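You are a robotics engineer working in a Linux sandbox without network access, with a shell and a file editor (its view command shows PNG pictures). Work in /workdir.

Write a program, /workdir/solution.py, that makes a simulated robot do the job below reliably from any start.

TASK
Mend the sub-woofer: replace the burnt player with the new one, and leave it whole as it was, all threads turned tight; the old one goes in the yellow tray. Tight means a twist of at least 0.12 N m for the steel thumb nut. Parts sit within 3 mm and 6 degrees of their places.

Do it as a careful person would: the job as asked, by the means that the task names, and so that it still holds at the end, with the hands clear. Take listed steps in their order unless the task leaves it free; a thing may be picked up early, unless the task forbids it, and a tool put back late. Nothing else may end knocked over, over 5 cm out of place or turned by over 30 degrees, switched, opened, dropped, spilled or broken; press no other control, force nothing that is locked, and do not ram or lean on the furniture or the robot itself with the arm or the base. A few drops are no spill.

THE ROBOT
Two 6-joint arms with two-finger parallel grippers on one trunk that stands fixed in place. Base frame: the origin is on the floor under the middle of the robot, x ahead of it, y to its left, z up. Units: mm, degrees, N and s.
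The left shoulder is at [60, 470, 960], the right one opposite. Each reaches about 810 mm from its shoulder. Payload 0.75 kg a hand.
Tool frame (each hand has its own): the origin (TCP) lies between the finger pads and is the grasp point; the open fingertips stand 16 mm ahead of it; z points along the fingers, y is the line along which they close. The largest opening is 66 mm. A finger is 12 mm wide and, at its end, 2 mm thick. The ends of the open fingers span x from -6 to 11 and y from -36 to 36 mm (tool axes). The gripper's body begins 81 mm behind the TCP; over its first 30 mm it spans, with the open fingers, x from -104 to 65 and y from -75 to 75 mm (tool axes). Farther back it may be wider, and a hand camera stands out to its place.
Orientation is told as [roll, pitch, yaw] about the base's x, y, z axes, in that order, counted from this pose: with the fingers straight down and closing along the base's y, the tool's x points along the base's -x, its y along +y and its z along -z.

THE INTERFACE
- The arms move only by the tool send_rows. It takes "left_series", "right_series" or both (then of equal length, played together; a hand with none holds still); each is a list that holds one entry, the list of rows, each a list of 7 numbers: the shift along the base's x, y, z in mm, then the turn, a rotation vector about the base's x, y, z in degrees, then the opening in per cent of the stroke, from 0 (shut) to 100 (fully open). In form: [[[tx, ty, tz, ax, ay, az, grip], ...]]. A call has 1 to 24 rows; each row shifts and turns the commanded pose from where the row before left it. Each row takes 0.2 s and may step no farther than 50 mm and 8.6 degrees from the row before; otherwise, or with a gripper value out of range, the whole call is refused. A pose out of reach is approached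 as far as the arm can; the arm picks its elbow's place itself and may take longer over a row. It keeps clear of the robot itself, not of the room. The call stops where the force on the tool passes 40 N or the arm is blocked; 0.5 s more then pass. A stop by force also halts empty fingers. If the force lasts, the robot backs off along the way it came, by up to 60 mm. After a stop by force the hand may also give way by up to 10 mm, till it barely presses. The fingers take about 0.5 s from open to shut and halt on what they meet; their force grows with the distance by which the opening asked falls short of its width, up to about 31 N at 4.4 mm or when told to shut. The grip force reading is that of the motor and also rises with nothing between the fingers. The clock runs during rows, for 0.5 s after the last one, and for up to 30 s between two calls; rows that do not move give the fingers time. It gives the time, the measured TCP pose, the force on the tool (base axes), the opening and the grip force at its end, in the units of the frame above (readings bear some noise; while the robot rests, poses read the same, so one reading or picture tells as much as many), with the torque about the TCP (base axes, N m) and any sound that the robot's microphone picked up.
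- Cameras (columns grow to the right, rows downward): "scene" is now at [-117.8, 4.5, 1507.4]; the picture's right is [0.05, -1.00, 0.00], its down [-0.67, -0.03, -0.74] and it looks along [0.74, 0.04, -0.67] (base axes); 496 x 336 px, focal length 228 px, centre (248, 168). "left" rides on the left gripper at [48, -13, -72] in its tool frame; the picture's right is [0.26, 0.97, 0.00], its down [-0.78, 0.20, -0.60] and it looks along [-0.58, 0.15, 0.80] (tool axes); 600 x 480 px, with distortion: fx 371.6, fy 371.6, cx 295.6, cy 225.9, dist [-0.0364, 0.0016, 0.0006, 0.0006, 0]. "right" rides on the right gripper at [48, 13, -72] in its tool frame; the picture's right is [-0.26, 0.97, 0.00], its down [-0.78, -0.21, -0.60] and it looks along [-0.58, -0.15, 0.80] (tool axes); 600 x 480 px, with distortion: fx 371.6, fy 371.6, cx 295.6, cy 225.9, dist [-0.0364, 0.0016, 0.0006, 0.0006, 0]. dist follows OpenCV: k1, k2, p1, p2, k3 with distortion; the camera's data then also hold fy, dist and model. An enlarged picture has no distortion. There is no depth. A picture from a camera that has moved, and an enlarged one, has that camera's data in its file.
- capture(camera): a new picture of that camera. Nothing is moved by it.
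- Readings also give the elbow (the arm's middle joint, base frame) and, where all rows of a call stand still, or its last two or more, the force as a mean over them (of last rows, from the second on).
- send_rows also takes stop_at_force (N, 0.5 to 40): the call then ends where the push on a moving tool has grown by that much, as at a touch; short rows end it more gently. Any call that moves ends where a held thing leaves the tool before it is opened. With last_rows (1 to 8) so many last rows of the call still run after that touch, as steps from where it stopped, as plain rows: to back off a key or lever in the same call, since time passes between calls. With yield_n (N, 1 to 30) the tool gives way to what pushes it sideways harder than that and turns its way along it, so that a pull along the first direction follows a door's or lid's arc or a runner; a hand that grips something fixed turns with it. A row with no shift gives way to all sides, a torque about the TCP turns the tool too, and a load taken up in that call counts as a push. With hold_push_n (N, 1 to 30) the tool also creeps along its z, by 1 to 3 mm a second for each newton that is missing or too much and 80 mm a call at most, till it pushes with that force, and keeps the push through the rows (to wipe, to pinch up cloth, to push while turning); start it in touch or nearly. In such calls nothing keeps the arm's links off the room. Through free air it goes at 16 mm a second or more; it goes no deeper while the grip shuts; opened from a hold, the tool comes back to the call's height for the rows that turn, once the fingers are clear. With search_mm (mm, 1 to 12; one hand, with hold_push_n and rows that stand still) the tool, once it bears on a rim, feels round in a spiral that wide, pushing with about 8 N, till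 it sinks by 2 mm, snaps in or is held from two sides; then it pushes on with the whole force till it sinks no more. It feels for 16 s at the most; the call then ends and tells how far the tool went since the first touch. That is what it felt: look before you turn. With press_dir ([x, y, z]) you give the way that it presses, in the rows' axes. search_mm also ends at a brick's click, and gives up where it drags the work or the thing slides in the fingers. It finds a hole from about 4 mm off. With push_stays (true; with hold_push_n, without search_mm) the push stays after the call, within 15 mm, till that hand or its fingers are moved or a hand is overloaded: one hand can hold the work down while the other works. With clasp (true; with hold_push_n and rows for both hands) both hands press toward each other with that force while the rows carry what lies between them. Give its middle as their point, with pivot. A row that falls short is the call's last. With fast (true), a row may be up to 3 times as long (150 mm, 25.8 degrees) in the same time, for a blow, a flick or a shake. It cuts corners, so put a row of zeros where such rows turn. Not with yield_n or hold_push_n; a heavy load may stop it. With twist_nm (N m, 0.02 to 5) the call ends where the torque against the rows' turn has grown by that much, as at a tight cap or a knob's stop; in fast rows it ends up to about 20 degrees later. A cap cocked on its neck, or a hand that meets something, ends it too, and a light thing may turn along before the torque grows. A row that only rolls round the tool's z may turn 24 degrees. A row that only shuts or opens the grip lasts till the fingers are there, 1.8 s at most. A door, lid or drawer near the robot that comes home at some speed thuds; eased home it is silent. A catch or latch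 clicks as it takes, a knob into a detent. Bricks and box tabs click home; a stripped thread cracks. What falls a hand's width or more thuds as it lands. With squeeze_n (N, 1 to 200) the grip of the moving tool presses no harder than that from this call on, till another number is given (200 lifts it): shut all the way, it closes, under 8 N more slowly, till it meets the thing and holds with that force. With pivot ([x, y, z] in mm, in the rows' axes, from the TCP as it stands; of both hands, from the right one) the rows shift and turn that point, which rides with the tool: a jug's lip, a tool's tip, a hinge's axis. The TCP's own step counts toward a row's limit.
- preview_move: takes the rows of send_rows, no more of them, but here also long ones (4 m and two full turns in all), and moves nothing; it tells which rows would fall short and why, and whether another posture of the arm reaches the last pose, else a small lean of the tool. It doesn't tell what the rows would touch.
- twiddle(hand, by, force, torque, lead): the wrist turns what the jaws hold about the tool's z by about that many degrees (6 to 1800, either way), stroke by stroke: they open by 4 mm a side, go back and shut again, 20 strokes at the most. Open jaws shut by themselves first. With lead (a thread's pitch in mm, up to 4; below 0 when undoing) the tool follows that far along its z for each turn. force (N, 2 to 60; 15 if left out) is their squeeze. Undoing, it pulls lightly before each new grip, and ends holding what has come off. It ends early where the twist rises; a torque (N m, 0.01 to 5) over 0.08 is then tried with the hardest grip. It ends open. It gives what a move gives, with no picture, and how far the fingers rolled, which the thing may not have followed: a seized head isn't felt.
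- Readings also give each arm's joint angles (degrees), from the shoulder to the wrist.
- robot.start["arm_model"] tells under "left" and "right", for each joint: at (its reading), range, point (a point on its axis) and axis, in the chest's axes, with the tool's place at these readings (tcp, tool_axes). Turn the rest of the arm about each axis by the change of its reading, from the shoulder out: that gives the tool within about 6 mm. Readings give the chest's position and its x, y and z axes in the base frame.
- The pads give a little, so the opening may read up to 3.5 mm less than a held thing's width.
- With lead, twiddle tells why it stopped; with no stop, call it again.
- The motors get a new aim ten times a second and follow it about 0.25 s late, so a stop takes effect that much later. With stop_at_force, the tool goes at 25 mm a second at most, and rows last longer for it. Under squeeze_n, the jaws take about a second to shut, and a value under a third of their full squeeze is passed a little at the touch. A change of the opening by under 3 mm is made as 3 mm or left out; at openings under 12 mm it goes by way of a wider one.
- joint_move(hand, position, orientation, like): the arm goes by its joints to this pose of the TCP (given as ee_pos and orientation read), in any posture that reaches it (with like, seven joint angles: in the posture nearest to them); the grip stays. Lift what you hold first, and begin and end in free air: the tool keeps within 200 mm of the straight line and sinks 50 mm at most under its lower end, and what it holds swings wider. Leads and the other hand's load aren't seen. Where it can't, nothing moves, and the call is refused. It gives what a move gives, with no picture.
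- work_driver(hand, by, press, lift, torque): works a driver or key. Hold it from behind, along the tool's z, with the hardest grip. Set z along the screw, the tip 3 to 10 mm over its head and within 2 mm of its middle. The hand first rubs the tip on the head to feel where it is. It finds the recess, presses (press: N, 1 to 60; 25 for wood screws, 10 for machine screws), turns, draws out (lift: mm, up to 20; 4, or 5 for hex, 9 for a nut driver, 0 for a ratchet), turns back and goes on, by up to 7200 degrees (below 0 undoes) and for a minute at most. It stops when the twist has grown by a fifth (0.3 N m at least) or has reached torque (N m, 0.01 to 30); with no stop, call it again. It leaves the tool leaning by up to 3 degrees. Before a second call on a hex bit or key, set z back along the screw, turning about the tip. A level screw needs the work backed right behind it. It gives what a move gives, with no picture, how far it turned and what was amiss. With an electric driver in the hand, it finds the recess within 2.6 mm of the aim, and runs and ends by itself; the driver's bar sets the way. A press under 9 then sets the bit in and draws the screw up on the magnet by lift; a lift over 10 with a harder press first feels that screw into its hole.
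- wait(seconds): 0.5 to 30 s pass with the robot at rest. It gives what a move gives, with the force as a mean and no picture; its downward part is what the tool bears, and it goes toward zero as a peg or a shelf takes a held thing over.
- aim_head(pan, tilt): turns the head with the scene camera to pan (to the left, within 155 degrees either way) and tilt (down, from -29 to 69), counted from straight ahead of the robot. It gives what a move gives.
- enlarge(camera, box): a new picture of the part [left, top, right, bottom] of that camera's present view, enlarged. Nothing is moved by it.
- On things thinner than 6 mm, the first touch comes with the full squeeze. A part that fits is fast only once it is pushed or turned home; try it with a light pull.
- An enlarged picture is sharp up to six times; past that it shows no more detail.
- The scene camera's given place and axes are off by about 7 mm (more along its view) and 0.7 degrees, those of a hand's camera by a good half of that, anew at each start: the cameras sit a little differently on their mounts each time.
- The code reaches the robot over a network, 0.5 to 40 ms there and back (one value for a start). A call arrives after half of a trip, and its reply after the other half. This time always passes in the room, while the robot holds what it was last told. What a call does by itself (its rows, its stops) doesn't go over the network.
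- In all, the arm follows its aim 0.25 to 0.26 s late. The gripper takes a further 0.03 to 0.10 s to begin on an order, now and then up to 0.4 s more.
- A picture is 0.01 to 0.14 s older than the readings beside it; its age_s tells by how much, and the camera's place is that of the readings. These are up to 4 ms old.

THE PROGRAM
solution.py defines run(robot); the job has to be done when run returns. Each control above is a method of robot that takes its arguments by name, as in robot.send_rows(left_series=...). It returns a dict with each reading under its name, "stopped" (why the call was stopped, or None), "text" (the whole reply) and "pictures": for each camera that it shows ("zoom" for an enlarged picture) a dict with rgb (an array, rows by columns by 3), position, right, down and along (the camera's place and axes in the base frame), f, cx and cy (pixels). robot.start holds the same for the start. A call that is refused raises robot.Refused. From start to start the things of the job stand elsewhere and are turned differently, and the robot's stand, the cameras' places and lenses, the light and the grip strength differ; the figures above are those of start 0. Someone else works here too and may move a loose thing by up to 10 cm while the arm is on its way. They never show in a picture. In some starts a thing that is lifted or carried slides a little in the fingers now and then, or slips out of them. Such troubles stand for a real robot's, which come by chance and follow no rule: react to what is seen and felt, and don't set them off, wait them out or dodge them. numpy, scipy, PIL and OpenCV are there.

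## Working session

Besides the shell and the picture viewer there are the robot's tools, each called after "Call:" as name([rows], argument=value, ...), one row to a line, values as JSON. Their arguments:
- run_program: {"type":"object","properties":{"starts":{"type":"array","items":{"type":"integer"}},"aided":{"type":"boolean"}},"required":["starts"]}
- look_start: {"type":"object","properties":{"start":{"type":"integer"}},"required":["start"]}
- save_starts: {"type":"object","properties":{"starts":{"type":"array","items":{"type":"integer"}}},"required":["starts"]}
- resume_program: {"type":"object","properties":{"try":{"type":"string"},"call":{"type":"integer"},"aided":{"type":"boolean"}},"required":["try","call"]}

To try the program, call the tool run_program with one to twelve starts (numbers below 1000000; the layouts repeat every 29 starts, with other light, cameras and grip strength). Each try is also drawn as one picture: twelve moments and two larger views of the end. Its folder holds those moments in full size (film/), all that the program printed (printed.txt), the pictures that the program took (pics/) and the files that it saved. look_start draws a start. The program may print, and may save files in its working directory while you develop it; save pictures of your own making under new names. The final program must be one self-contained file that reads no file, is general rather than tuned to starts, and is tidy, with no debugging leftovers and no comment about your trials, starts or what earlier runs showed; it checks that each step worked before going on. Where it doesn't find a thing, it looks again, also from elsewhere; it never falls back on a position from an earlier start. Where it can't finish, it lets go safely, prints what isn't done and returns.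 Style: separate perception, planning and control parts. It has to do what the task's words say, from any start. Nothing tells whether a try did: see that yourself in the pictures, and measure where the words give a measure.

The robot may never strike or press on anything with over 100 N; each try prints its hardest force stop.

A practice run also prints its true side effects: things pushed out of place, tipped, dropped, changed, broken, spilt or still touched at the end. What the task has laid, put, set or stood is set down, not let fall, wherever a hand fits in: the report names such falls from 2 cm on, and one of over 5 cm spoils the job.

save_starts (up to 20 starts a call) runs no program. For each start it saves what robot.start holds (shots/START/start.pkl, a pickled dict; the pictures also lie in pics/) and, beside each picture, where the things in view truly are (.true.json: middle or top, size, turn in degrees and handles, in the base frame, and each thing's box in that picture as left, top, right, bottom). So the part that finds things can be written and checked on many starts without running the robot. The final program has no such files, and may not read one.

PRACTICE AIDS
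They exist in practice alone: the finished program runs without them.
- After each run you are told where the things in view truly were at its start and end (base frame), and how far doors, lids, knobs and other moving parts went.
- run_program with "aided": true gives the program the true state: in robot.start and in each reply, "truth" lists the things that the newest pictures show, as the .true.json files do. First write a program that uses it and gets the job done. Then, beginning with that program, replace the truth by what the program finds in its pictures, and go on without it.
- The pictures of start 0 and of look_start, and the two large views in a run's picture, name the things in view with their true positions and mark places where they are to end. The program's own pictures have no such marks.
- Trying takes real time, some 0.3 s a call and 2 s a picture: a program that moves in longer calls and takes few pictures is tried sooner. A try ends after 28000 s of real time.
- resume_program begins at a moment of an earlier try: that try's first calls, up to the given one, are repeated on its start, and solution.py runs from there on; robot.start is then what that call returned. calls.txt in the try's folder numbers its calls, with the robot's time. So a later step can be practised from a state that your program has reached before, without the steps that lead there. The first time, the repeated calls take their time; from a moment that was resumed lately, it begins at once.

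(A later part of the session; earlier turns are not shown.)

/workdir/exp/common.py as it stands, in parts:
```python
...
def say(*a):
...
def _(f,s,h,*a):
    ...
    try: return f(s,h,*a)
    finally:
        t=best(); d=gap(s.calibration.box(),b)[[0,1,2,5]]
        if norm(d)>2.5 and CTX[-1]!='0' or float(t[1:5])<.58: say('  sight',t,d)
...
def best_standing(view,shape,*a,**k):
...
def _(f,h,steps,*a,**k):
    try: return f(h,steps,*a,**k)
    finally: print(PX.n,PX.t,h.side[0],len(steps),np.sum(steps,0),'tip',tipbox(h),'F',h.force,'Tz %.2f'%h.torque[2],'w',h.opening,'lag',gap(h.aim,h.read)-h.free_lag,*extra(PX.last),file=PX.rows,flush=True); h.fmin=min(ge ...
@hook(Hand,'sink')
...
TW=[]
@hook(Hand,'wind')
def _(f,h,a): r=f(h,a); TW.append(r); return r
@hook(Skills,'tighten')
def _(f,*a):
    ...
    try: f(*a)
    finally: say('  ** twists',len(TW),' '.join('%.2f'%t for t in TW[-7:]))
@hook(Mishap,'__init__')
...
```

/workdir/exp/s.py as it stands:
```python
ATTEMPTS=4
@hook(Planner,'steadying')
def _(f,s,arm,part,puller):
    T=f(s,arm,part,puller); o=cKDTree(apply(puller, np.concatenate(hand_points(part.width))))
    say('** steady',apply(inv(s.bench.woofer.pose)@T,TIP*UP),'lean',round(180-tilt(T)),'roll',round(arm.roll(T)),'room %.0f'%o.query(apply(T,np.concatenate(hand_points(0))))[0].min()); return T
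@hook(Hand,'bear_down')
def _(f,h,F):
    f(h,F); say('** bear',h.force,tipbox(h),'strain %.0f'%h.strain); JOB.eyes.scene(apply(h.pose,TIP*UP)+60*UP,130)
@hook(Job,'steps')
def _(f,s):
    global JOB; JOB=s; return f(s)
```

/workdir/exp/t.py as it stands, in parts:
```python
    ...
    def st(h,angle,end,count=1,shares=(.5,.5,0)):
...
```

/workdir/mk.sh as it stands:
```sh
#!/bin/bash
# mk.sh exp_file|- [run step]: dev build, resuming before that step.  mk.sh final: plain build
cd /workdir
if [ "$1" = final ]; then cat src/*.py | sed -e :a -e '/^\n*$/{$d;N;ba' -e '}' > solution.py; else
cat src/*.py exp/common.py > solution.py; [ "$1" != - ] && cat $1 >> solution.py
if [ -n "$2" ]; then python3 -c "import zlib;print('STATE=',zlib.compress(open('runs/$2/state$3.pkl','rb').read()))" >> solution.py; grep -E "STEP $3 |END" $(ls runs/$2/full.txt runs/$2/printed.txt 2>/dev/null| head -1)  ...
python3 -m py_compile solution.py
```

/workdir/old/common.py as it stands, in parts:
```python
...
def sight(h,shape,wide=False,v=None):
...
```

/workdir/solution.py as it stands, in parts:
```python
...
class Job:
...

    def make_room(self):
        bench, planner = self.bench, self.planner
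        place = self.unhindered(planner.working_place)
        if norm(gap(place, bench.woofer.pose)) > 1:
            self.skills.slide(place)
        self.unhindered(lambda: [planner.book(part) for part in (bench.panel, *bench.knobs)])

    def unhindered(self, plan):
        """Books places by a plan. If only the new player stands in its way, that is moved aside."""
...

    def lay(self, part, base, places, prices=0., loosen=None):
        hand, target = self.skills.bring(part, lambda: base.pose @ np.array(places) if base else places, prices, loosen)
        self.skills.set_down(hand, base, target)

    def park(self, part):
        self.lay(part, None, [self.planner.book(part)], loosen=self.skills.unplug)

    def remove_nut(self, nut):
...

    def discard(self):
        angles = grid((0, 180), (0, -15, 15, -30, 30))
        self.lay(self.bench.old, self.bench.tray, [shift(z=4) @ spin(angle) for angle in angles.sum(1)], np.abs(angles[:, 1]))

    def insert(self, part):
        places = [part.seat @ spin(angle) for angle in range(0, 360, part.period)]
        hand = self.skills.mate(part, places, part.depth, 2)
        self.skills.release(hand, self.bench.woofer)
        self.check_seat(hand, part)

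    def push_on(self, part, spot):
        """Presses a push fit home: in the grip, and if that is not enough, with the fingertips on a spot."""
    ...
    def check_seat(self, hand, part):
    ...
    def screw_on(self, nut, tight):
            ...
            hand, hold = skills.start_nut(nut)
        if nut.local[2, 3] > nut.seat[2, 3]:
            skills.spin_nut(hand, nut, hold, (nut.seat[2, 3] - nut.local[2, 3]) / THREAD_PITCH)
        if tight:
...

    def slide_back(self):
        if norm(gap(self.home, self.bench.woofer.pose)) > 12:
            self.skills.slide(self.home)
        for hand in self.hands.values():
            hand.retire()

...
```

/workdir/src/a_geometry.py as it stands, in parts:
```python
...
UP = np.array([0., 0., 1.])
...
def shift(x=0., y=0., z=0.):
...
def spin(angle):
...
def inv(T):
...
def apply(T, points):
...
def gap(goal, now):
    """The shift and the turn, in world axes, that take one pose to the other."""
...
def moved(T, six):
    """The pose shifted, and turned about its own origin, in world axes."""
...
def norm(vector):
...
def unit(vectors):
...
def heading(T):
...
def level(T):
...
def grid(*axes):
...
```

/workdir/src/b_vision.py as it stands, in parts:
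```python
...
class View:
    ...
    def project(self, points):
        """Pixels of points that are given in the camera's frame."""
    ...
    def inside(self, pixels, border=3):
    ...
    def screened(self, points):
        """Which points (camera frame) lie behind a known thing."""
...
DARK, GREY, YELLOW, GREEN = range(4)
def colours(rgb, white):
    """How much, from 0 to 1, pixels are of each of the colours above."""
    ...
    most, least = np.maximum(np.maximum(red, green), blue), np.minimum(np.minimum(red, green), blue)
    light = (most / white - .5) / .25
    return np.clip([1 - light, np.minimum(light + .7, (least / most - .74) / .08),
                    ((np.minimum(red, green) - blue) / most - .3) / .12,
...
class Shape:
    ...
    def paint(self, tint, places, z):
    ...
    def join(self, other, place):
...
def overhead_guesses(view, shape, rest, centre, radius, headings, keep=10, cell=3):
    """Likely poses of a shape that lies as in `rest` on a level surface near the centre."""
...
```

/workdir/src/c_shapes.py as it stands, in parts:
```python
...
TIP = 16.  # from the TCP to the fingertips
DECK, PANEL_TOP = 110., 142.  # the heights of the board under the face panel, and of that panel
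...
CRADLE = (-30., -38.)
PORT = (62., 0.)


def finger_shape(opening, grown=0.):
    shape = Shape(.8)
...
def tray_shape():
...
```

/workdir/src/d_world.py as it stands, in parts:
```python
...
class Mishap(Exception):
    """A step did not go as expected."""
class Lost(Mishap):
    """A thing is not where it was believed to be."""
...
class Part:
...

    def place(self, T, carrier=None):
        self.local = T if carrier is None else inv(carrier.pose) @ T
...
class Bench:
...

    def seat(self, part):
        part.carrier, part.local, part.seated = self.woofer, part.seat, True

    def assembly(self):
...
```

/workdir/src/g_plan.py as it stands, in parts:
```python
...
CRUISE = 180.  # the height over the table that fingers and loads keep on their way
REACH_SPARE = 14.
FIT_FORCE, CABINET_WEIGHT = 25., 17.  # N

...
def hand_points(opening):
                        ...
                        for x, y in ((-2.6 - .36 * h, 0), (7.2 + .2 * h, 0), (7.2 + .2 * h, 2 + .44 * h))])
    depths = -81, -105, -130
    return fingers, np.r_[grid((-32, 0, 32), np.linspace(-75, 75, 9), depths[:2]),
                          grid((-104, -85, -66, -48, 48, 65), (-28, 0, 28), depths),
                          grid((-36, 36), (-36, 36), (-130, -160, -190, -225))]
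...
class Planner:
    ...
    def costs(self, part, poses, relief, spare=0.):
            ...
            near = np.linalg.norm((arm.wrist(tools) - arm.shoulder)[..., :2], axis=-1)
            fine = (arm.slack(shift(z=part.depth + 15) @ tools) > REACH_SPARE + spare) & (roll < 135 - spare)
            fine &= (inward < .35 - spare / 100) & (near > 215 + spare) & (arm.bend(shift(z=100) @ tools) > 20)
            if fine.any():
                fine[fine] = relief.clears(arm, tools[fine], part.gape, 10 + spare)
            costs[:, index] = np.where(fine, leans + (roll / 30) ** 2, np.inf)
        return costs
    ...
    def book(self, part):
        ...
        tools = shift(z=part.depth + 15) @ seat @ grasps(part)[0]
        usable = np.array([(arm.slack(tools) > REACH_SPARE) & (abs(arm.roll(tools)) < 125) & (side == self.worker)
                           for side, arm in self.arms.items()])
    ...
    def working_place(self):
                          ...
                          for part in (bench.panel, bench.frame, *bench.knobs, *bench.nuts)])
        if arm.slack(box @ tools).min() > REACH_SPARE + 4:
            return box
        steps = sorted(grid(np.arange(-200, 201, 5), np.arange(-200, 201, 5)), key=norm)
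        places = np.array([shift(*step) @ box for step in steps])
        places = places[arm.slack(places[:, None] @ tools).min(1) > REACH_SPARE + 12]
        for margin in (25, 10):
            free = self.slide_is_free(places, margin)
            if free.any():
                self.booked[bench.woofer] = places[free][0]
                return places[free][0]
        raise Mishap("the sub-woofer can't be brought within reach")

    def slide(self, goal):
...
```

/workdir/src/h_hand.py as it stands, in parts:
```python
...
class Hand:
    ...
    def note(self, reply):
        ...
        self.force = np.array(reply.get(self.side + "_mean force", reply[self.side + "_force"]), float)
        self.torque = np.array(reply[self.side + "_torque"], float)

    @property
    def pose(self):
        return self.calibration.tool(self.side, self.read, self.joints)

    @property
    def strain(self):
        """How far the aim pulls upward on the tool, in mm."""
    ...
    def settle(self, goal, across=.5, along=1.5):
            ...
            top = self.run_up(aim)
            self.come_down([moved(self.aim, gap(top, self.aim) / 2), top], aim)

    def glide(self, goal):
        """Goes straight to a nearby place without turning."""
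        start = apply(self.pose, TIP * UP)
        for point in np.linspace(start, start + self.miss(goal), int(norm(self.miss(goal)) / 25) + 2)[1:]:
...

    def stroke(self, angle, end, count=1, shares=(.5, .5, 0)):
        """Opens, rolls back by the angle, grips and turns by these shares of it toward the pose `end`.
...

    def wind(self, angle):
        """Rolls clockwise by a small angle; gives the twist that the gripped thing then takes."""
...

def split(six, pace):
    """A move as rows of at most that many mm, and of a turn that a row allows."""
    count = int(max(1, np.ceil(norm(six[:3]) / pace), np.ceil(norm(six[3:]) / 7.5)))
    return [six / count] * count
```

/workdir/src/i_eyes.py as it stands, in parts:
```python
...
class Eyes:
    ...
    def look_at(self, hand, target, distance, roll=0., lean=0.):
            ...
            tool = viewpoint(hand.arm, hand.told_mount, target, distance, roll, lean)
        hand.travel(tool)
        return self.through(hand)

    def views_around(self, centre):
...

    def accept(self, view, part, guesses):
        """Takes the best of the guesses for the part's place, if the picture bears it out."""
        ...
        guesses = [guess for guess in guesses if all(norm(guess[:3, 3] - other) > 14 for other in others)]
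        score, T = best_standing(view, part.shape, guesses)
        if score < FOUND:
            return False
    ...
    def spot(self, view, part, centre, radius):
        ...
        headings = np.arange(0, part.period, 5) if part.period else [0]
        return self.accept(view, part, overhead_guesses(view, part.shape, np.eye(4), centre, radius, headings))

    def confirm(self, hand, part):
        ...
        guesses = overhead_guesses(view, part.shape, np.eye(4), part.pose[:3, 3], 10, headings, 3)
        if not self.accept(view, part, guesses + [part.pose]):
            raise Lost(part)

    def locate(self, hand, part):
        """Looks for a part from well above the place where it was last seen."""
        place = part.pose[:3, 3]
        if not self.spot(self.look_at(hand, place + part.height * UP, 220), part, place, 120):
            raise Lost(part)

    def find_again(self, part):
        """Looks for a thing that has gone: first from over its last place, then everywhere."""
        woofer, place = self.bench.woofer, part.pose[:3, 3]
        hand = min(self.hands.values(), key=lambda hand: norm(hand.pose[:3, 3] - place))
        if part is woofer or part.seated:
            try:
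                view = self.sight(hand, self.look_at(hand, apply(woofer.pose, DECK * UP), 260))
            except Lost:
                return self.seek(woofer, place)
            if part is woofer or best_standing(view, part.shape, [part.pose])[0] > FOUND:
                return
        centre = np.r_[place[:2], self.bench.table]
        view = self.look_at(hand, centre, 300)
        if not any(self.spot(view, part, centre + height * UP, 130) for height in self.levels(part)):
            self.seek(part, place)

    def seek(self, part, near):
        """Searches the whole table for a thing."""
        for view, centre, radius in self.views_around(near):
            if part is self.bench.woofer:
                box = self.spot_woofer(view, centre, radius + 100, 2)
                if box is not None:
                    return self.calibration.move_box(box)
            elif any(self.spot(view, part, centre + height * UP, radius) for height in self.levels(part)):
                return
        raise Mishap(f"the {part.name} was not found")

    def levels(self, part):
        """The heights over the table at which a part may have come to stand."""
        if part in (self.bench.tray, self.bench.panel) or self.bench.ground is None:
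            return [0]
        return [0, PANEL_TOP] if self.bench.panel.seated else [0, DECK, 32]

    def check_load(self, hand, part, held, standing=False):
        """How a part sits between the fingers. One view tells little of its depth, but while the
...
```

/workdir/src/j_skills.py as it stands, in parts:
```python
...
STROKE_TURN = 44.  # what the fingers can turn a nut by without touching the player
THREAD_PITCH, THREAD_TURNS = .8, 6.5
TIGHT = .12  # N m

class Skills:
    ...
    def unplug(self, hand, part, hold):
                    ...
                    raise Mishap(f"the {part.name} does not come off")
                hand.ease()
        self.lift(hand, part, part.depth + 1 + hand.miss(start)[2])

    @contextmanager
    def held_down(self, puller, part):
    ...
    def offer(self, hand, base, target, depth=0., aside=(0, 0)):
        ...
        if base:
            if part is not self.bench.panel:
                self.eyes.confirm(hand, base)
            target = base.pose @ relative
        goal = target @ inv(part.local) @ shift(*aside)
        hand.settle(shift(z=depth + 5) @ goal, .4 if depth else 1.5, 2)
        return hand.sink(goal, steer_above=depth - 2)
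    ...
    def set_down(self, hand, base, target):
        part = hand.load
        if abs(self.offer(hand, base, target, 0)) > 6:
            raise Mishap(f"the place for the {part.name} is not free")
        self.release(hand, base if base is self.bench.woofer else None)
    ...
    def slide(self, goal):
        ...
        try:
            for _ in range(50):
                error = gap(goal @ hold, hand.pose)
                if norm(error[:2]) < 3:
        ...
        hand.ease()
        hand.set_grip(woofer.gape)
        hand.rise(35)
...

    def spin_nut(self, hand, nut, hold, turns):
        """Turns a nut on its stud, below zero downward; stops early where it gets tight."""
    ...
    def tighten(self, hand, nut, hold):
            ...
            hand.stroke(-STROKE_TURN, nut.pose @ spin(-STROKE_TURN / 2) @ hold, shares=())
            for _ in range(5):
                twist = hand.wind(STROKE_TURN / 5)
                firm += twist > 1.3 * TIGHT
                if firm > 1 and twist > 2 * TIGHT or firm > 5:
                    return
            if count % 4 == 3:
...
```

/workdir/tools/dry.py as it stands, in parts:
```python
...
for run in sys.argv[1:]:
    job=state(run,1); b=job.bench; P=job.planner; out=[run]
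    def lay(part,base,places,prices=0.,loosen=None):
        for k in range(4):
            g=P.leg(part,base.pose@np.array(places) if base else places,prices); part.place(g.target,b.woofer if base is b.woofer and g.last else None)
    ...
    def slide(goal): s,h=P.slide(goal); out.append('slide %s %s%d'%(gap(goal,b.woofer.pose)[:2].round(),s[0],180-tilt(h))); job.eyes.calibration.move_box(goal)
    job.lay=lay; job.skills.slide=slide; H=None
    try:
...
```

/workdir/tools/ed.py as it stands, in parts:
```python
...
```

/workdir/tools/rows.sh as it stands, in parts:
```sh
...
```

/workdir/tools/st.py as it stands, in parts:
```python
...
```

```bash
cd /workdir; tools/rows.sh 038_start14 272 288 130; echo; tools/rows.sh 038_start5 1228 1243 130
```

```text
272 l tip [61.7 -0.5 142.3] F [-16.5 10.4 -6.3] w 57.5 lag [2.4 -1.3 8. -0.5 -1. -0. ]
273 l tip [61.7 -0.5 142.4] F [-13.5 7.6 -8.7] w 57.5 lag [2.9 -1.5 10.9 -0.7 -1.2 -0. ]
274 l tip [61.9 -0.6 142.5] F [5.6 -2.3 -1.7] w 57.5 lag [3.7 -1.9 13.8 -0.9 -1.5 -0. ]
275 l tip [61.6 -0.5 142.5] F [-18.7 11.3 -12.2] w 57.5 lag [4.8 -2.5 16.8 -1.1 -1.9 -0. ]
276 l tip [61.6 -0.6 142.6] F [-6.4 3.2 -7.9] w 57.5 lag [5.7 -2.9 19.7 -1.3 -2.3 -0. ]
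277 l tip [61.7 -0.3 142.5] F [-9.2 5.1 -9.1] w 57.5 lag [6.7 -3.6 22.8 -1.5 -2.6 -0. ]
278 l tip [62.1 -2.5 143.1] F [-11.8 6.8 -15.6] w 57.5 lag [7.1 -2. 25.2 -1.7 -2.9 0.7]
279 l tip [63.1 -3.6 142.8] F [6.1 -4.6 -7.9] w 57.5 lag [6.5 -0.5 28.4 -1.6 -2.9 0.9]
280 l tip [62.8 -3.4 143. ] F [-4.4 2.4 -15.7] w 57.5 lag [6.8 -0. 31.3 -1.8 -3.4 0.9]
281 l tip [63.1 -3.8 143. ] F [8.6 -5.9 -12.3] w 57.5 lag [6.6 0.9 34.2 -2. -3.6 1. ]
282 l tip [63.3 -3.9 143. ] F [16.2 -11. -8.6] w 57.5 lag [6.3 1.4 37.2 -1.9 -3.9 1. ]
283 l tip [63.4 -3.9 143.2] F [27.7 -17.1 -4.1] w 57.5 lag [6.1 2. 40. -2. -3.9 1. ]
284 l tip [63.3 -3.6 143.5] F [32. -20.4 -2.6] w 57.5 lag [6.1 2.3 42.6 -2. -4. 1. ]
285 l tip [63.1 -3.6 143.6] F [25.7 -16.6 -12.3] w 57.5 lag [6. 2.9 45.5 -2.2 -4.3 1. ]
286 l tip [63.1 -3.6 143. ] F [-12.9 7.3 -5.9] w 57.5 lag [0. 0. 0. 0. 0. 0.] stops so far: 1, the hardest at 40 N stopped in row 
287 l tip [63.3 -3.7 143.1] F [11. -6.5 0.9] w 57.5 lag [2. -1.2 8.2 -0.7 -0.9 -0. ] stops so far: 1, the hardest at 40 N
288 l tip [64.6 -4.1 143.2] F [7.9 -4.7 -0.5] w 66.0 lag [0.8 -0.9 8.1 -0.5 -0.6 -0. ] stops so far: 1, the hardest at 40 N

1228 l tip [137.7 -9.2 145.3] F [14.6 -17.2 10.2] w 56.5 lag [9.5 26. -9.2 3. 1.4 0.9]
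1229 l tip [136.6 -6.9 145.2] F [7.7 -9.7 7.3] w 56.5 lag [3.2 17. -10. 2.7 1.7 -0.1]
1230 l tip [136.1 -5.9 144.9] F [0.4 -0.2 6.2] w 56.5 lag [-2.5 8.1 -11.5 2.5 1.9 -1.1]
1231 l tip [136. -5.8 144.8] F [2.8 -0.7 12.4] w 56.5 lag [-8.2 -0.1 -13.3 2.1 1.8 -1.8]
1232 l tip [136.1 -5.7 144.6] F [-4.5 8.4 10.8] w 56.5 lag [-14. -8.3 -13. 1.5 1.6 -2.6]
1233 l tip [136.1 -5.7 144.5] F [1.4 6.2 15.8] w 56.5 lag [-19.8 -16.4 -13.1 1. 1.7 -3.4]
1234 l tip [136.1 -5.7 144.3] F [-3.4 12.2 13.2] w 56.5 lag [-25.5 -24.5 -12. 0.5 1.6 -4.2]
1235 l tip [136.2 -5.9 144.3] F [-10.2 19.2 14.1] w 56.5 lag [-31.5 -32.5 -11.2 0. 1.4 -5. ]
1236 l tip [137.4 -9.9 144.6] F [10.5 4.5 16.5] w 56.5 lag [-38.3 -36.7 -10.4 0. 2. -4.5]
1237 l tip [137.5 -9.9 144.6] F [4.6 13.2 12.8] w 56.5 lag [-46.2 -42.9 -9.4 -0.3 2.1 -4.9]
1238 l tip [137.3 -9.8 144.5] F [14.8 4.6 15.7] w 56.5 lag [-53.8 -49.2 -8.8 -0.7 2.2 -5.3]
1239 l tip [137.2 -9.8 144.5] F [17.9 5.3 13.9] w 56.5 lag [-61.2 -55.8 -7.7 -0.6 2.8 -5.8]
1240 l tip [127.3 -24.7 144.5] F [8. -13.2 6.1] w 56.5 lag [0. 0. 0. 0. 0. 0.] stops so far: 1 stopped in row 3 (left hand): the a
1241 l tip [62.2 -3.5 144.7] F [-10.8 5.7 -9.8] w 56.5 lag [2.7 -2.2 9.9 -0.7 -0.9 -0.1] stops so far: 1
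1242 l tip [62.5 -2.6 145. ] F [-3.2 3.2 -1.3] w 66.0 lag [2.4 -3.1 9.6 -0.7 -0.9 -0.1] stops so far: 1
1243 l tip [80.7 5.5 198. ] F [-6.1 5.4 -3.7] w 66.0 lag [-12.1 -13.9 6.8 -0.2 -0.4 -1.7] stops so far: 1
```

```bash
cd /workdir; cat > /tmp/a.py <<'E'
exec(open('/workdir/tools/st.py').read())
job=state('038_start17',10); b=job.bench
L=loadn('038_start17'); l=[l for l in L if l['n']<=440][-1]
T=inv(l['box'])@l['tool']; T=shift(*(np.array([-94.7,-130.2,26.6])-apply(T,TIP*UP)))@T
print(T.round(2).tolist(), heading(b.new.pose), (inv(b.woofer.pose)@b.new.pose)[:3,3], (inv(b.woofer.pose)@b.tray.pose)[:3,3], heading(b.tray.pose))
for p in [(-101.5,-71.5,117.5),(-92.5,-71.5,117.5),(-104.5,-74.5,110),(-80,-74.5,110),(-60,-74.5,110),(-40,-74.5,110),(-50,-83,100),(-83,-38,135)]: print(p,apply(inv(T),p))
E
python3 /tmp/a.py; tools/rows.sh 038_start5 1214 1228 120
```

```text
[[-0.98, 0.03, 0.17, -97.46], [0.04, 1.0, 0.0, -130.22], [-0.17, 0.01, -0.99, 42.36], [0.0, 0.0, 0.0, 1.0]] -2.342870658103979 [ -99.2 -135.1    0.1] [ -32.5 -219.9   -6.2] 2.9268771795352717
(-101.5, -71.5, 117.5) [ -6.9  59.1 -74.6]
(-92.5, -71.5, 117.5) [-15.8  59.4 -73.1]
(-104.5, -74.5, 110) [ -2.8  56.  -67.8]
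(-80, -74.5, 110) [-26.9  56.8 -63.5]
(-60, -74.5, 110) [-46.6  57.5 -60.1]
(-40, -74.5, 110) [-66.3  58.2 -56.6]
(-50, -83, 100) [-55.   49.3 -48.5]
(-83, -38, 135) [-27.   93.4 -88.6]
1214 l tip [67.3 -4. 145.1] F [-14.8 14.6 8.4] w 57.0 lag [6.8 -0. -1.7 -0.3 -0.2 1.3]
1215 l tip [74.1 -9.8 144.7] F [-12.1 10. 9.2] w 57.0 lag [9.9 3.4 -2.7 -0.5 -0.3 1.6]
1216 l tip [81.9 -15.3 144.7] F [-16.9 12.7 9.2] w 56.8 lag [12.2 7.2 -3.4 -0.3 -0.2 2. ]
1217 l tip [89.5 -19.5 144.8] F [-17.8 13.3 9.1] w 56.8 lag [14.8 10.7 -4.3 -0.2 -0.2 2.1]
1218 l tip [95.7 -22.7 145. ] F [-18.6 12.6 10.8] w 56.5 lag [18.8 14. -5.3 -0.1 -0.1 2.6]
1219 l tip [103.1 -25.8 144.7] F [-19.5 13.5 11.9] w 56.5 lag [21.5 18.3 -5.6 -0. -0. 2.9]
1220 l tip [110.3 -27.9 144.7] F [-18.8 10.3 10.8] w 56.5 lag [24.2 23.1 -5.5 0.3 0. 3.4]
1221 l tip [113.2 -28.7 144.7] F [-22. 10.8 11.9] w 56.5 lag [30.4 28.3 -5.8 0.1 -0.2 3.7]
1222 l tip [118.5 -29.4 144.9] F [-22.3 10. 10.4] w 56.5 lag [33.7 34.5 -6. 0.3 -0.4 4. ]
1223 l tip [119.7 -29.4 144.9] F [-18.9 4.2 11.9] w 56.5 lag [39.6 41.5 -6.6 0.5 -0.5 4.4]
1224 l tip [120. -29.5 144.9] F [-21.4 3.7 13. ] w 56.5 lag [46. 49.1 -6.7 0.7 -0.6 4.8]
1225 l tip [136. -16.8 145.3] F [-11.8 -3.2 9.4] w 56.5 lag [36. 45. -6.8 1.6 -0.1 3.2]
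1226 l tip [138.5 -13. 145.4] F [8.3 -18.8 11.6] w 56.5 lag [25.9 39.9 -8. 2.5 0.4 2.4]
1227 l tip [138.4 -11.2 145.6] F [13.1 -18.8 12. ] w 56.5 lag [17. 33.6 -8.8 2.9 1. 1.7]
1228 l tip [137.7 -9.2 145.3] F [14.6 -17.2 10.2] w 56.5 lag [9.5 26. -9.2 3. 1.4 0.9]
```

```bash
cd /workdir
cat > /tmp/a.py <<'E'
exec(open('/workdir/tools/st.py').read())
ims=[]
for s in (3,5,10,11,12,14,17):
    L=loadn('038_start%d'%s); c=[i for i,l in enumerate(L) if l['tag'] in('9:left','9:right') and len(l['screens'])>1]
    l=L[c[0]]; v=nview(l); b=state('038_start%d'%s,9).bench; T=b.tray.pose; tt=truthpose(l,'tray')
    sh=tray_shape(); sh.spots=sh.spots[:0]; sh.tints=sh.tints[:0]; sh.paint(YELLOW,grid(np.linspace(-46,46,7),np.linspace(-28,28,5)),8)
    def frac(T):
        P=inv(v.pose)@T; p=apply(P,sh.spots); px=v.project(p); seen=v.inside(px)&~v.screened(p)
        f=colours([cv2.getRectSubPix(v.rgb,(3,3),tuple(map(float,q))).mean((0,1)) for q in px[seen]],v.white)[YELLOW]; return '%.2f/%d'%(f.mean(),seen.sum())
    print(s,gap(tt,T)[:3],T[2,3]-b.table,[frac(T@shift(*d)) for d in((0,0),(25,0),(-25,0),(0,25),(0,-25))])
    ims.append(draw(v,sh,inv(v.pose)@T))
mont(ims[:6],3,sc=.6)
E
python3 /tmp/a.py
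```

```text
3 [ 4.7 -1.2  5.3] -6.413028000881809 ['0.78/8', '0.87/9', '0.94/7', '0.60/10', '0.89/9']
5 [-7.5  2.2  3.5] -4.296854008253376 ['0.88/10', '0.93/9', '0.94/11', '0.56/9', '0.65/9']
10 [ 0.3 -1.7  2.9] -4.465210927699218 ['0.93/11', '0.54/9', '1.00/8', '0.75/12', '0.68/14']
11 [1.8 1.9 1.7] -3.6670815909060366 ['0.95/10', '0.92/9', '0.98/7', '0.69/13', '0.57/13']
12 [-5.   0.9  8. ] -8.116752590034139 ['0.84/7', '0.72/8', '0.76/7', '0.85/10', '0.45/11']
14 [-1.7  0.3 10.6] -11.201137379678357 ['0.84/10', '0.84/10', '1.00/6', '0.95/13', '0.42/11']
17 [ 2.2 -1.3  1.7] -4.536000724468863 ['0.85/7', '0.82/6', '0.74/6', '0.50/10', '0.67/14']
```

View /workdir/view/a.jpg

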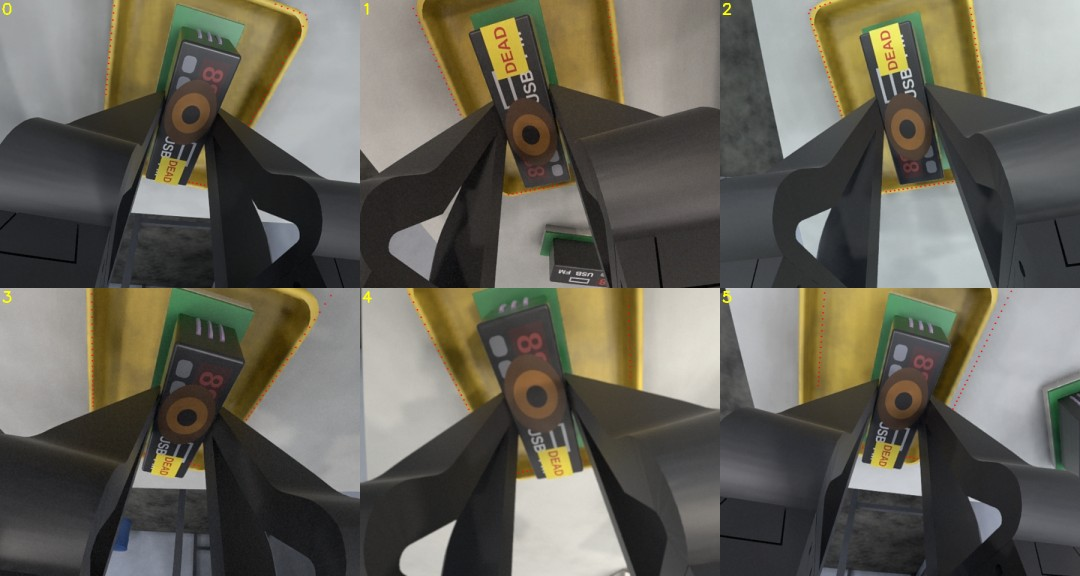

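```bash
cd /workdir; cp -r src old/src_039; cat > /tmp/e.py <<'E'
exec(open('/workdir/tools/ed.py').read())
B,D,G,H,I,J,K=['src/'+n+'.py' for n in 'b_vision d_world g_plan h_hand i_eyes j_skills k_job'.split()]
sub(B,'''    light = (most / white - .5) / .25
    return np.clip([1 - light, np.minimum(light + .7, (least / most - .74) / .08),''','''    return np.clip([(.84 - most / white) / .22, np.minimum((most / white - .32) / .25, (least / most - .74) / .08),''')
sub('src/c_shapes.py','PORT = (62., 0.)\n','PORT = (62., 0.)\nTRAY_FLOOR = 4.\nTHREAD_PITCH, THREAD_LENGTH = .8, 5.2\n')
# world
sub(D,'''    def seat(self, part):
        part.carrier, part.local, part.seated = self.woofer, part.seat, True
''','''    def seat(self, part, proud=0.):
        part.carrier, part.local, part.seated = self.woofer, shift(z=proud) @ part.seat, True

    def floors(self, part):
        """The heights over the table at which a part may have come to stand."""
        if part in (self.tray, self.panel) or self.ground is None:
            return [0]
        return [0, PANEL_TOP] if self.panel.seated else [0, DECK, PANEL_TOP - DECK]

    def footing(self, part):
        """A part's place, at the height of what it stands on."""
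        x, y, z = part.pose[:3, 3]
        return np.array([x, y, min(self.table + np.array(self.floors(part)), key=lambda floor: abs(floor - z))])
''')
# planning
sub(G,'''    depths = -81, -105, -130
    return fingers, np.r_[grid((-32, 0, 32), np.linspace(-75, 75, 9), depths[:2]),
                          grid((-104, -85, -66, -48, 48, 65), (-28, 0, 28), depths),''','''    return fingers, np.r_[grid((-32, 0, 32), np.linspace(-75, 75, 9), (-81, -105)),
                          grid((-16, 16), np.linspace(-1, 1, 7) * (opening / 2 + 42), [-68]),
                          grid((-104, -85, -66, -48, 48, 65), (-28, 0, 28), (-81, -105, -130)),''')
sub(G,'''            fine = (arm.slack(shift(z=part.depth + 15) @ tools) > REACH_SPARE + spare) & (roll < 135 - spare)
''','''            slack = arm.slack(shift(z=part.depth + 15) @ tools)
            fine = (slack > LEAST_SLACK + spare) & (roll < 135 - spare)
''')
sub(G,'leans + (roll / 30) ** 2, np.inf)','leans + (roll / 30) ** 2 + np.maximum(EASY_SLACK - slack, 0), np.inf)')
sub(G,'REACH_SPARE = 14.\n','LEAST_SLACK, EASY_SLACK = 16., 55.  # an arm that is nearly stretched moves in jerks and misreads forces\n')
sub(G,'(arm.slack(tools) > REACH_SPARE)','(arm.slack(tools) > LEAST_SLACK)')
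cut(G,'        if arm.slack(box @ tools).min() > REACH_SPARE + 4:','        raise Mishap("the sub-woofer can\'t be brought','''        steps = sorted(grid(np.arange(-200, 201, 5), np.arange(-200, 201, 5)), key=norm)
        places = np.array([shift(*step) @ box for step in steps])
        slack = arm.slack(places[:, None] @ tools).min(1)
        for wanted, margin in grid((EASY_SLACK, EASY_SLACK - 12, LEAST_SLACK + 10), (25, 12)):
            if slack[0] > max(wanted - 15, LEAST_SLACK + 4):
                return box
            for place in places[slack > wanted][self.slide_is_free(places[slack > wanted], margin)]:
                self.booked[bench.woofer] = place
                return place
''')
# hand
sub(H,'''        self.torque = np.array(reply[self.side + "_torque"], float)
''','''        self.twist = -self.read[:3, 2] @ reply[self.side + "_torque"] - self.ROLL_FRICTION  # against a clockwise turn
''')
sub(H,'''            self.come_down([moved(self.aim, gap(top, self.aim) / 2), top], aim)
''','''            self.come_down([moved(self.aim, gap(top, self.aim) / 2), top], aim)
        for _ in range(8):
            if abs(self.miss(goal)[2]) > along + 1:
                self.inch(np.clip(self.miss(goal)[2], -3, 4), goal)
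''')
sub(H,'''    def stroke(self, angle''','''    def drag(self, goal):
        """Takes what it grips along over the table. Across the arm, the aim has to run far ahead for that."""
        way = unit(self.miss(goal) * (1, 1, 0))
        for _ in range(60):
            miss, across = self.miss(goal) * (1, 1, 0), np.cross(UP, self.arm.outward(self.read[:3, 3]))
            if miss @ way < 3:
                return
            if norm(self.force[:2]) > 28 or norm(gap(self.aim, self.read)[:2]) > 70:
                break
            step = .4 * (miss - way * (miss @ way)) + way * min(miss @ way, 6)
            step += across * (step @ across) + UP * np.clip((self.SAG + 1) * self.give()[2] - self.strain, -5, 5)
            self.send(split(np.r_[step, gap(goal, self.pose)[3:] * (.3, .3, .6)], 5))
        raise Mishap("what the hand drags is stuck")

    def stroke(self, angle''')
cut(H,'    def wind(self, angle):','\n\ndef split','''    def wind(self, angle, enough):
        """Rolls clockwise by a small angle; tells whether the gripped thing then steadily takes that twist."""
        self.send([np.r_[0, 0, 0, self.aim[:3, 2] * angle]])
        twists = [self.twist]
        while len(twists) < 6 and np.mean(twists) > enough - .04 / len(twists):
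            self.send([STILL])
            twists.append(self.twist)
        return np.mean(twists) > enough
''')
# eyes
sub(I,'''        hand.travel(tool)
        return self.through(hand)
''','''        hand.grip = 100.
        hand.travel(tool)
        return self.through(hand)
''')
sub(I,'''    def accept(self, view, part, guesses):''','''    def accept(self, view, part, guesses, rise):''')
sub(I,'best_standing(view, part.shape, guesses)\n','best_standing(view, part.shape, guesses, rise)\n')
sub(I,'''        return self.accept(view, part, overhead_guesses(view, part.shape, np.eye(4), centre, radius, headings))
''','''        guesses = overhead_guesses(view, part.shape, np.eye(4), centre, radius, headings)
        if part.pose is not None:
            guesses.append(level(pose(part.pose[:3, :3], np.r_[part.pose[:2, 3], centre[2]])))
        return self.accept(view, part, guesses, .3)
''')
sub(I,'guesses + [part.pose]):','guesses + [part.pose], 2):')
cut(I,'    def locate(self, hand, part):','    def check_load','''    def locate(self, hand, part):
        """Looks for a part from well above the place where it was last seen."""
        place = self.bench.footing(part)
        if not self.spot(self.look_at(hand, place + part.height * UP, 200 + part.half[0]), part, place, 120):
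            raise Lost(part)

    def review(self, near):
        """Has the scene camera check the loose things that someone may have moved to or from a place."""
        for part in (self.bench.tray, self.bench.new):
            place = self.bench.footing(part)
            if part.carrier is None and norm(place - near) < 300 and not self.spot(self.scene(place, 170), part, place, 120):
                self.seek(part, place)

    def find_again(self, part):
        """Looks for a thing that has gone: first from over its last place, then everywhere."""
        bench, place, was = self.bench, part.pose[:3, 3], (part.carrier, part.local, part.seated)
        hand = min(self.hands.values(), key=lambda hand: norm(hand.pose[:3, 3] - place))
        if hand.load:
            return self.seek(part, place)
        proud = THREAD_LENGTH * (part in bench.nuts)

        def off_seat():
            return norm(gap(part.pose, bench.woofer.pose @ part.seat)[:2])

        if off_seat() < 30:
            if not part.seated and part is not bench.woofer:
                bench.seat(part, proud)
            try:
                view = self.sight(hand, self.look_at(hand, np.r_[place[:2], bench.table + DECK], 190))
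            except Lost:
                return self.seek(bench.woofer, place)
            score, T = best_standing(view, part.shape, [part.pose])
            if part in (bench.woofer, bench.panel) or score > FOUND - .1 and norm(gap(T, part.pose)[:3]) < 3:
                return
        centre = np.r_[place[:2], bench.table]
        view = self.look_at(hand, centre, 300)
        if not any(self.spot(view, part, centre + floor * UP, 130) for floor in bench.floors(part)):
            self.seek(part, place)
        if not part.period and off_seat() < 12:
            bench.seat(part, proud)

    def seek(self, part, near):
        """Searches the whole table for a thing."""
        for view, centre, radius in self.views_around(near):
            if part is self.bench.woofer:
                box = self.spot_woofer(view, centre, radius + 100, 2)
                if box is not None:
                    return self.calibration.move_box(box)
            elif any(self.spot(view, part, centre + floor * UP, radius) for floor in self.bench.floors(part)):
                return
        raise Mishap(f"the {part.name} was not found")

''')
sub(I,"bench, place, was = self.bench, part.pose[:3, 3], (part.carrier, part.local, part.seated)","bench, place = self.bench, part.pose[:3, 3]")
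# skills
sub(J,'THREAD_PITCH, THREAD_TURNS = .8, 6.5\n','')
sub(J,'''            if part is not self.bench.panel:
                self.eyes.confirm(hand, base)''','''            if part is not self.bench.panel and base is not self.bench.tray:
                self.eyes.confirm(hand, base)''')
sub(J,'.4 if depth else 1.5, 2)','.4 if depth and base is self.bench.woofer else 1.5, 2)')
sub(J,'''        if abs(self.offer(hand, base, target, 0)) > 6:
''','''        if abs(self.offer(hand, base, target, base.height if base is self.bench.tray else 0)) > 7.5:
''')
cut(J,'''            for _ in range(50):
                error = gap(goal @ hold''','        finally:\n            self.eyes.calibration.move_box','''            hand.ease()
            hand.drag(goal @ hold)
            hand.ease()
''')
sub(J,'''        hand.ease()
        hand.set_grip(woofer.gape)''','''        hand.set_grip(woofer.gape)''')
cut(J,'    def spin_nut(self',None,'''    @staticmethod
    def on_stud(nut, angle, hold):
        """The tool's pose on a nut that is turned by an angle. The fingertips stay low as the nut rises."""
        return shift(z=-1 - .6 * nut.proud) @ nut.pose @ spin(angle) @ hold

    def spin_nut(self, hand, nut, hold, turns):
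        """Turns a nut on its stud, below zero downward; stops early where it gets tight."""
        angle = np.sign(turns) * STROKE_TURN
        for count in range(round(180 * turns / angle)):
            hand.stroke(angle, self.on_stud(nut, angle / 2, hold), 2)
            self.bench.seat(nut, np.clip(nut.proud + THREAD_PITCH * angle / 180, 0, THREAD_LENGTH))
            if hand.opening < nut.width - 4:
                self.grasp(hand, nut, spin(angle / 2) @ hold)
                hand.ease()
            if count % 3 == 2:
                self.eyes.sight(hand)
            if angle < 0 and hand.twist > TIGHT and hand.wind(0, TIGHT):
                return self.bench.seat(nut)

    def unscrew(self, hand, nut, hold):
        """Turns a nut till it comes off its stud, and lifts it."""
        self.grasp(hand, nut, spin(STROKE_TURN / 2) @ hold)
        hand.ease()
        self.spin_nut(hand, nut, hold, max((THREAD_LENGTH - nut.proud) / THREAD_PITCH, .25))
        for _ in range(10):
            start = hand.pose
            if hand.pull(3, 9):
                nut.local = shift(z=-hand.miss(start)[2]) @ nut.local @ spin(STROKE_TURN / 2)
                self.size_up(hand, nut, hold)
                return self.lift(hand, nut, nut.depth + 1)
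            self.spin_nut(hand, nut, hold, .5)
        raise Mishap(f"the {nut.name} does not come off")

    def start_nut(self, nut):
        """Sets a nut on its stud and turns it till the thread holds; gives the hand and its grasp."""
        places = [shift(z=THREAD_LENGTH) @ nut.seat @ spin(angle - STROKE_TURN / 2) for angle in (0, 180)]
        hand = self.mate(nut, places, nut.depth - THREAD_LENGTH, 2.5)
        hand.load = None
        self.bench.seat(nut, THREAD_LENGTH)
        hold = min(grasps(nut)[0], key=lambda hold: norm(gap(nut.pose @ hold, hand.pose)))
        for _ in range(3):
            hand.ease()
            self.spin_nut(hand, nut, hold, -2)
            start = hand.pose
            if not hand.pull(3, 8):
                return hand, hold
            hand.sink(start)
            self.bench.seat(nut, THREAD_LENGTH)
        raise Mishap(f"the {nut.name} does not catch its thread")

    def tighten(self, hand, nut, hold):
        """Turns a nut down in small steps till, in two strokes, it has taken well over the twist asked for."""
        firm = 0
        for count in range(30):
            hand.stroke(-STROKE_TURN, self.on_stud(nut, -STROKE_TURN / 2, hold), shares=())
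            for step in range(1, 6):
                if hand.wind(STROKE_TURN / 5, 1.6 * TIGHT):
                    firm += 1
                    if firm == 2:
                        return
            if count % 4 == 3:
                self.eyes.sight(hand)
        raise Mishap(f"the {nut.name} does not get tight")


''')
sub(D,'''    def place(self, T, carrier=None):''','''    @property
    def proud(self):
        """How far a seated part still is from being home."""
        return self.local[2, 3] - self.seat[2, 3]

    def place(self, T, carrier=None):''')
# job
cut(K,'    def make_room(self):','    def unhindered','''    def make_room(self):
        self.eyes.review(self.bench.woofer.pose[:3, 3])
        place = self.unhindered(self.planner.working_place)
        if norm(gap(place, self.bench.woofer.pose)) > 1:
            self.skills.slide(place)

''')
sub(K,'''        self.lay(part, None, [self.planner.book(part)], loosen=self.skills.unplug)
''','''        """Pulls a push fit off and lays it on the table, leaving room for the face panel."""
        def book():
            return [self.planner.book(other) for other in dict.fromkeys((self.bench.panel, part))][-1]

        self.eyes.review(self.unhindered(book)[:3, 3])
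        self.lay(part, None, [self.unhindered(book)], loosen=self.skills.unplug)
''')
cut(K,'    def discard(self):','    def insert','''    def discard(self):
        old, tray, angles = self.bench.old, self.bench.tray, grid((0, 180), (0, -15, 15, -30, 30))
        self.eyes.review(tray.pose[:3, 3])
        hand = self.lay(old, tray, [shift(z=TRAY_FLOOR) @ spin(angle) for angle in angles.sum(1)], np.abs(angles[:, 1]))
        self.eyes.locate(hand, tray)
        corners = apply(inv(tray.pose) @ old.pose, np.concatenate(old.shape.corners))
        if (np.abs(corners[:, :2]) > tray.half + 5).any():
            raise Mishap("the burnt player is not in the tray")

''')
sub(K,'''        self.skills.set_down(hand, base, target)
''','''        self.skills.set_down(hand, base, target)
        return hand
''')
sub(K,'''        if nut.local[2, 3] > nut.seat[2, 3]:
            skills.spin_nut(hand, nut, hold, (nut.seat[2, 3] - nut.local[2, 3]) / THREAD_PITCH)''','''        if nut.proud:
            skills.spin_nut(hand, nut, hold, -nut.proud / THREAD_PITCH)''')
sub(K,'''    def insert(self, part):
        places = [part.seat @ spin(angle) for angle in range(0, 360, part.period)]
        hand = self.skills.mate(part, places, part.depth, 2)
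        self.skills.release(hand, self.bench.woofer)
        self.check_seat(hand, part)
''','''    def insert(self, part):
        if not part.seated:
            places = [part.seat @ spin(angle) for angle in range(0, 360, part.period)]
            hand = self.skills.mate(part, places, part.depth, 2)
            self.skills.release(hand, self.bench.woofer)
            self.check_seat(hand, part)
''')
sub(K,'''> 12:
            self.skills.slide(self.home)''','''> 15:
            self.eyes.review(self.home[:3, 3])
            self.skills.slide(self.home)''')
sub('exp/common.py',"def _(f,h,a): r=f(h,a); TW.append(r); return r","def _(f,h,*a): n=PX.n; r=f(h,*a); TW.append('%.0f/%.0f%s'%(100*h.twist,100*PX.last[h.side+'_torque'][2]-4,'!' if r else '.'*(PX.n-n-1))); return r")
sub('exp/common.py',"finally: say('  ** twists',len(TW),' '.join('%.2f'%t for t in TW[-7:]))","finally: say('  twists',*TW); say('  ** twists',len(TW),*TW[-6:])")
sub('exp/common.py',"%h.torque[2]","%h.twist")
sub('tools/dry.py',"job.lay=lay;","job.eyes.review=job.eyes.locate=lambda *a:None; job.lay=lay;")
sub('tools/dry.py',"out=[run]\n","out=[run]\n    for p in (b.tray,b.new): p.local[2,3]=b.table\n")
E
python3 /tmp/e.py && ./mk.sh -; ls runs/*/state1.pkl; time python3 tools/dry.py 035_start1 038_start{3,5,10,11,12,14,17}
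```

```text
runs/019_start0/state1.pkl
runs/025_start0/state1.pkl
runs/035_start1/state1.pkl
runs/035_start10/state1.pkl
runs/035_start11/state1.pkl
runs/035_start12/state1.pkl
runs/035_start14/state1.pkl
runs/035_start17/state1.pkl
runs/035_start3/state1.pkl
runs/035_start5/state1.pkl
runs/038_start10/state1.pkl
runs/038_start11/state1.pkl
runs/038_start12/state1.pkl
runs/038_start14/state1.pkl
runs/038_start17/state1.pkl
runs/038_start3/state1.pkl
runs/038_start5/state1.pkl
l 035_start1 slide [-85. 145.] r40 burnt:r19/0 new p:r10/0> new p:l10/0 slide [  85. -145.] r40
l 038_start3 burnt:l0/0 new p:r10/16> new p:l30/0
l 038_start5 slide [-70.  65.] l25 burnt:r30/0 new p:r10/0> new p:l10/0 slide [ 70. -65.] l25
l 038_start10 slide [-65.  60.] l19 burnt:r30/0 new p:r50/0 slide [ 65. -60.] l19
l 038_start11 slide [-80.  10.] l19 burnt:l0/0 new p:l10/0 slide [ 80. -10.] l19
l 038_start12 slide [-35.  25.] l14 new p:l19/0 burnt:r10/0 new p:l0/0 slide [ 35. -25.] l14
l 038_start14 slide [-90.  50.] l25 burnt:l10/0 new p:l40/0 slide [ 90. -50.] l25
l 038_start17 burnt:l19/0 new p:l30/0
real	0m56.230s
user	0m51.116s
sys	0m4.222s
```

```bash
cd /workdir; python3 - <<'E'
exec(open('/workdir/tools/ed.py').read())
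sub('src/j_skills.py','''till, in two strokes, it has taken well over the twist asked for."""''','''till it has twice taken well over the twist asked for."""''')
sub('src/j_skills.py','''            for step in range(1, 6):
                if hand.wind(STROKE_TURN / 5, 1.6 * TIGHT):
                    firm += 1
                    if firm == 2:
                        return
''','''            for _ in range(5):
                firm += hand.wind(STROKE_TURN / 5, 1.6 * TIGHT)
                if firm == 2:
                    return
''')
open('exp/s.py','w').write('ATTEMPTS=4\n')
E
./mk.sh exp/s.py
```

```text
(no output)
```

Call:
run_program(starts=[14,1,13], aided=true)

```text
start 14: the program ran to its end; ended at 1869 s after 1176 calls; force stops 0; side effects: none; picture: runs/040_start14/film.png
truly, at the start (base frame, mm): new player middle [524.0, -43.0, 756.0], turned -144.0 degrees; sub-woofer face panel middle [545.0, 150.0, 870.0], turned -90.0 degrees; black control knob middle [469.0, 188.0, 890.0], turned -90.0 degrees; black control knob middle [505.0, 188.0, 890.0], turned -90.0 degrees; black control knob middle [541.0, 188.0, 890.0], turned -90.0 degrees; burnt player middle [515.0, 112.0, 866.0], turned -90.0 degrees; yellow tray top [382.0, -22.0, 744.0], turned 85.0 degrees; yellow tray middle [382.0, -22.0, 751.0], turned 85.0 degrees; small sub-woofer middle [545.0, 150.0, 817.0], turned -90.0 degrees
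truly, at the end (base frame, mm): new player middle [518.0, 109.0, 866.0], turned -87.0 degrees; sub-woofer face panel middle [547.0, 148.0, 870.0], turned -87.0 degrees; black control knob middle [469.0, 182.0, 890.0], turned -87.0 degrees; black control knob middle [505.0, 183.0, 890.0], turned -102.0 degrees; burnt player middle [381.0, -26.0, 760.0], turned 175.0 degrees; yellow tray top [382.0, -22.0, 744.0], turned 85.0 degrees
897 s13   ** twists 80 15/14..... 13/13 13/13..... 11/11... 11/11.. 54/54!
960 s14   ** twists 34 7/6 11/11. 2/2 16/15. 17/17! 13/14!
1176 sx END

start 1: the program ran to its end; ended at 151 s after 95 calls; force stops 0; side effects: sub cabinet was pushed out of place; picture: runs/040_start1/film.png
truly, at the start (base frame, mm): new player middle [567.0, -189.0, 756.0], turned 73.0 degrees; clamp frame middle [415.0, -88.0, 861.0], turned -90.0 degrees; sub-woofer face panel middle [445.0, -50.0, 870.0], turned -90.0 degrees; black control knob middle [369.0, -12.0, 890.0], turned -90.0 degrees; black control knob middle [405.0, -12.0, 890.0], turned -90.0 degrees; burnt player middle [415.0, -88.0, 866.0], turned -90.0 degrees; yellow tray top [404.0, -205.0, 744.0], turned 178.0 degrees; small sub-woofer middle [445.0, -50.0, 817.0], turned -90.0 degrees; yellow tray middle [404.0, -205.0, 751.0], turned 178.0 degrees; rear right speaker middle [525.0, 325.0, 792.0], turned -90.0 degrees; sub-woofer leaflet middle [716.0, 114.0, 873.0], turned -101.0 degrees; front right speaker middle [525.0, 420.0, 792.0], turned -90.0 degrees
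truly, at the end (base frame, mm): new player middle [567.0, -189.0, 756.0], turned 73.0 degrees; clamp frame middle [331.0, 52.0, 861.0], turned -82.0 degrees; sub-woofer face panel middle [355.0, 94.0, 870.0], turned -82.0 degrees; black control knob middle [274.0, 121.0, 890.0], turned -82.0 degrees; black control knob middle [310.0, 126.0, 890.0], turned -82.0 degrees; black control knob middle [346.0, 131.0, 890.0], turned -82.0 degrees; burnt player middle [330.0, 52.0, 866.0], turned -82.0 degrees; yellow tray top [404.0, -205.0, 744.0], turned 178.0 degrees; small sub-woofer middle [355.0, 94.0, 817.0], turned -82.0 degrees; rear right speaker middle [525.0, 325.0, 792.0], turned -90.0 degrees; sub-woofer leaflet middle [716.0, 114.0, 873.0], turned -101.0 degrees; yellow audio lead middle [333.0, 502.0, 742.0]; front right speaker middle [525.0, 420.0, 792.0], turned -90.0 degrees; yellow tray middle [404.0, -205.0, 751.0], turned 178.0 degrees; red audio lead middle [405.0, 515.0, 743.0]; purple jack plug middle [280.0, 614.0, 746.0], turned -180.0 degrees
89 s2   ** MISHAP there is no room on the table for the face panel ['unhindered', 'book', 'book']
89 s2   ** MISHAP there is no room on the table for the face panel ['unhindered', 'book', 'book']
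91 s2   ** MISHAP there is no room on the table for the face panel ['unhindered', 'book', 'book']
91 s2   ** MISHAP there is no room on the table for the face panel ['unhindered', 'book', 'book']
93 s2   ** MISHAP there is no room on the table for the face panel ['unhindered', 'book', 'book']
93 s2   ** MISHAP there is no room on the table for the face panel ['unhindered', 'book', 'book']
95 s2   ** MISHAP there is no room on the table for the face panel ['unhindered', 'book', 'book']
95 s2   ** MISHAP there is no room on the table for the face panel ['unhindered', 'book', 'book']
<run_path>.Mishap: there is no room on the table for the face panel

start 13: the program ran to its end; ended at 2052 s after 1284 calls; force stops 0; side effects: none; picture: runs/040_start13/film.png
truly, at the start (base frame, mm): new player middle [313.0, 151.0, 756.0], turned 76.0 degrees; clamp frame middle [415.0, -38.0, 861.0], turned -90.0 degrees; sub-woofer face panel middle [445.0, 0.0, 870.0], turned -90.0 degrees; black control knob middle [369.0, 38.0, 890.0], turned -90.0 degrees; black control knob middle [405.0, 38.0, 890.0], turned -90.0 degrees; black control knob middle [441.0, 38.0, 890.0], turned -90.0 degrees; burnt player middle [415.0, -38.0, 866.0], turned -90.0 degrees; yellow tray top [355.0, -202.0, 744.0], turned 134.0 degrees; small sub-woofer middle [445.0, 0.0, 817.0], turned -90.0 degrees; yellow tray middle [355.0, -202.0, 751.0], turned 134.0 degrees
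truly, at the end (base frame, mm): new player middle [414.0, -45.0, 866.0], turned -86.0 degrees; sub-woofer face panel middle [441.0, -5.0, 870.0], turned -86.0 degrees; burnt player middle [349.0, -204.0, 760.0], turned -136.0 degrees; yellow tray top [355.0, -202.0, 744.0], turned 134.0 degrees; yellow audio lead middle [332.0, 553.0, 742.0]; red audio lead middle [405.0, 565.0, 743.0]; front right speaker middle [525.0, 470.0, 792.0], turned -90.0 degrees; rear right speaker middle [525.0, 375.0, 792.0], turned -90.0 degrees; yellow tray middle [355.0, -202.0, 751.0], turned 134.0 degrees; test player middle [525.0, 583.0, 777.0], turned -90.0 degrees
53 s1   ** MISHAP the sub-woofer can't be brought within reach ['make_room', 'unhindered', 'working_place']
111 s2   ** MISHAP there is no room on the table for the face panel ['unhindered', 'book', 'book']
1017 s13   ** twists 112 15/15.... 8/8 14/14 14/14.... 13/13.... 17/17!
1087 s14   ** twists 37 13/13. 19/19! 12/12 14/14 8/8 18/18!
1284 sx END
```

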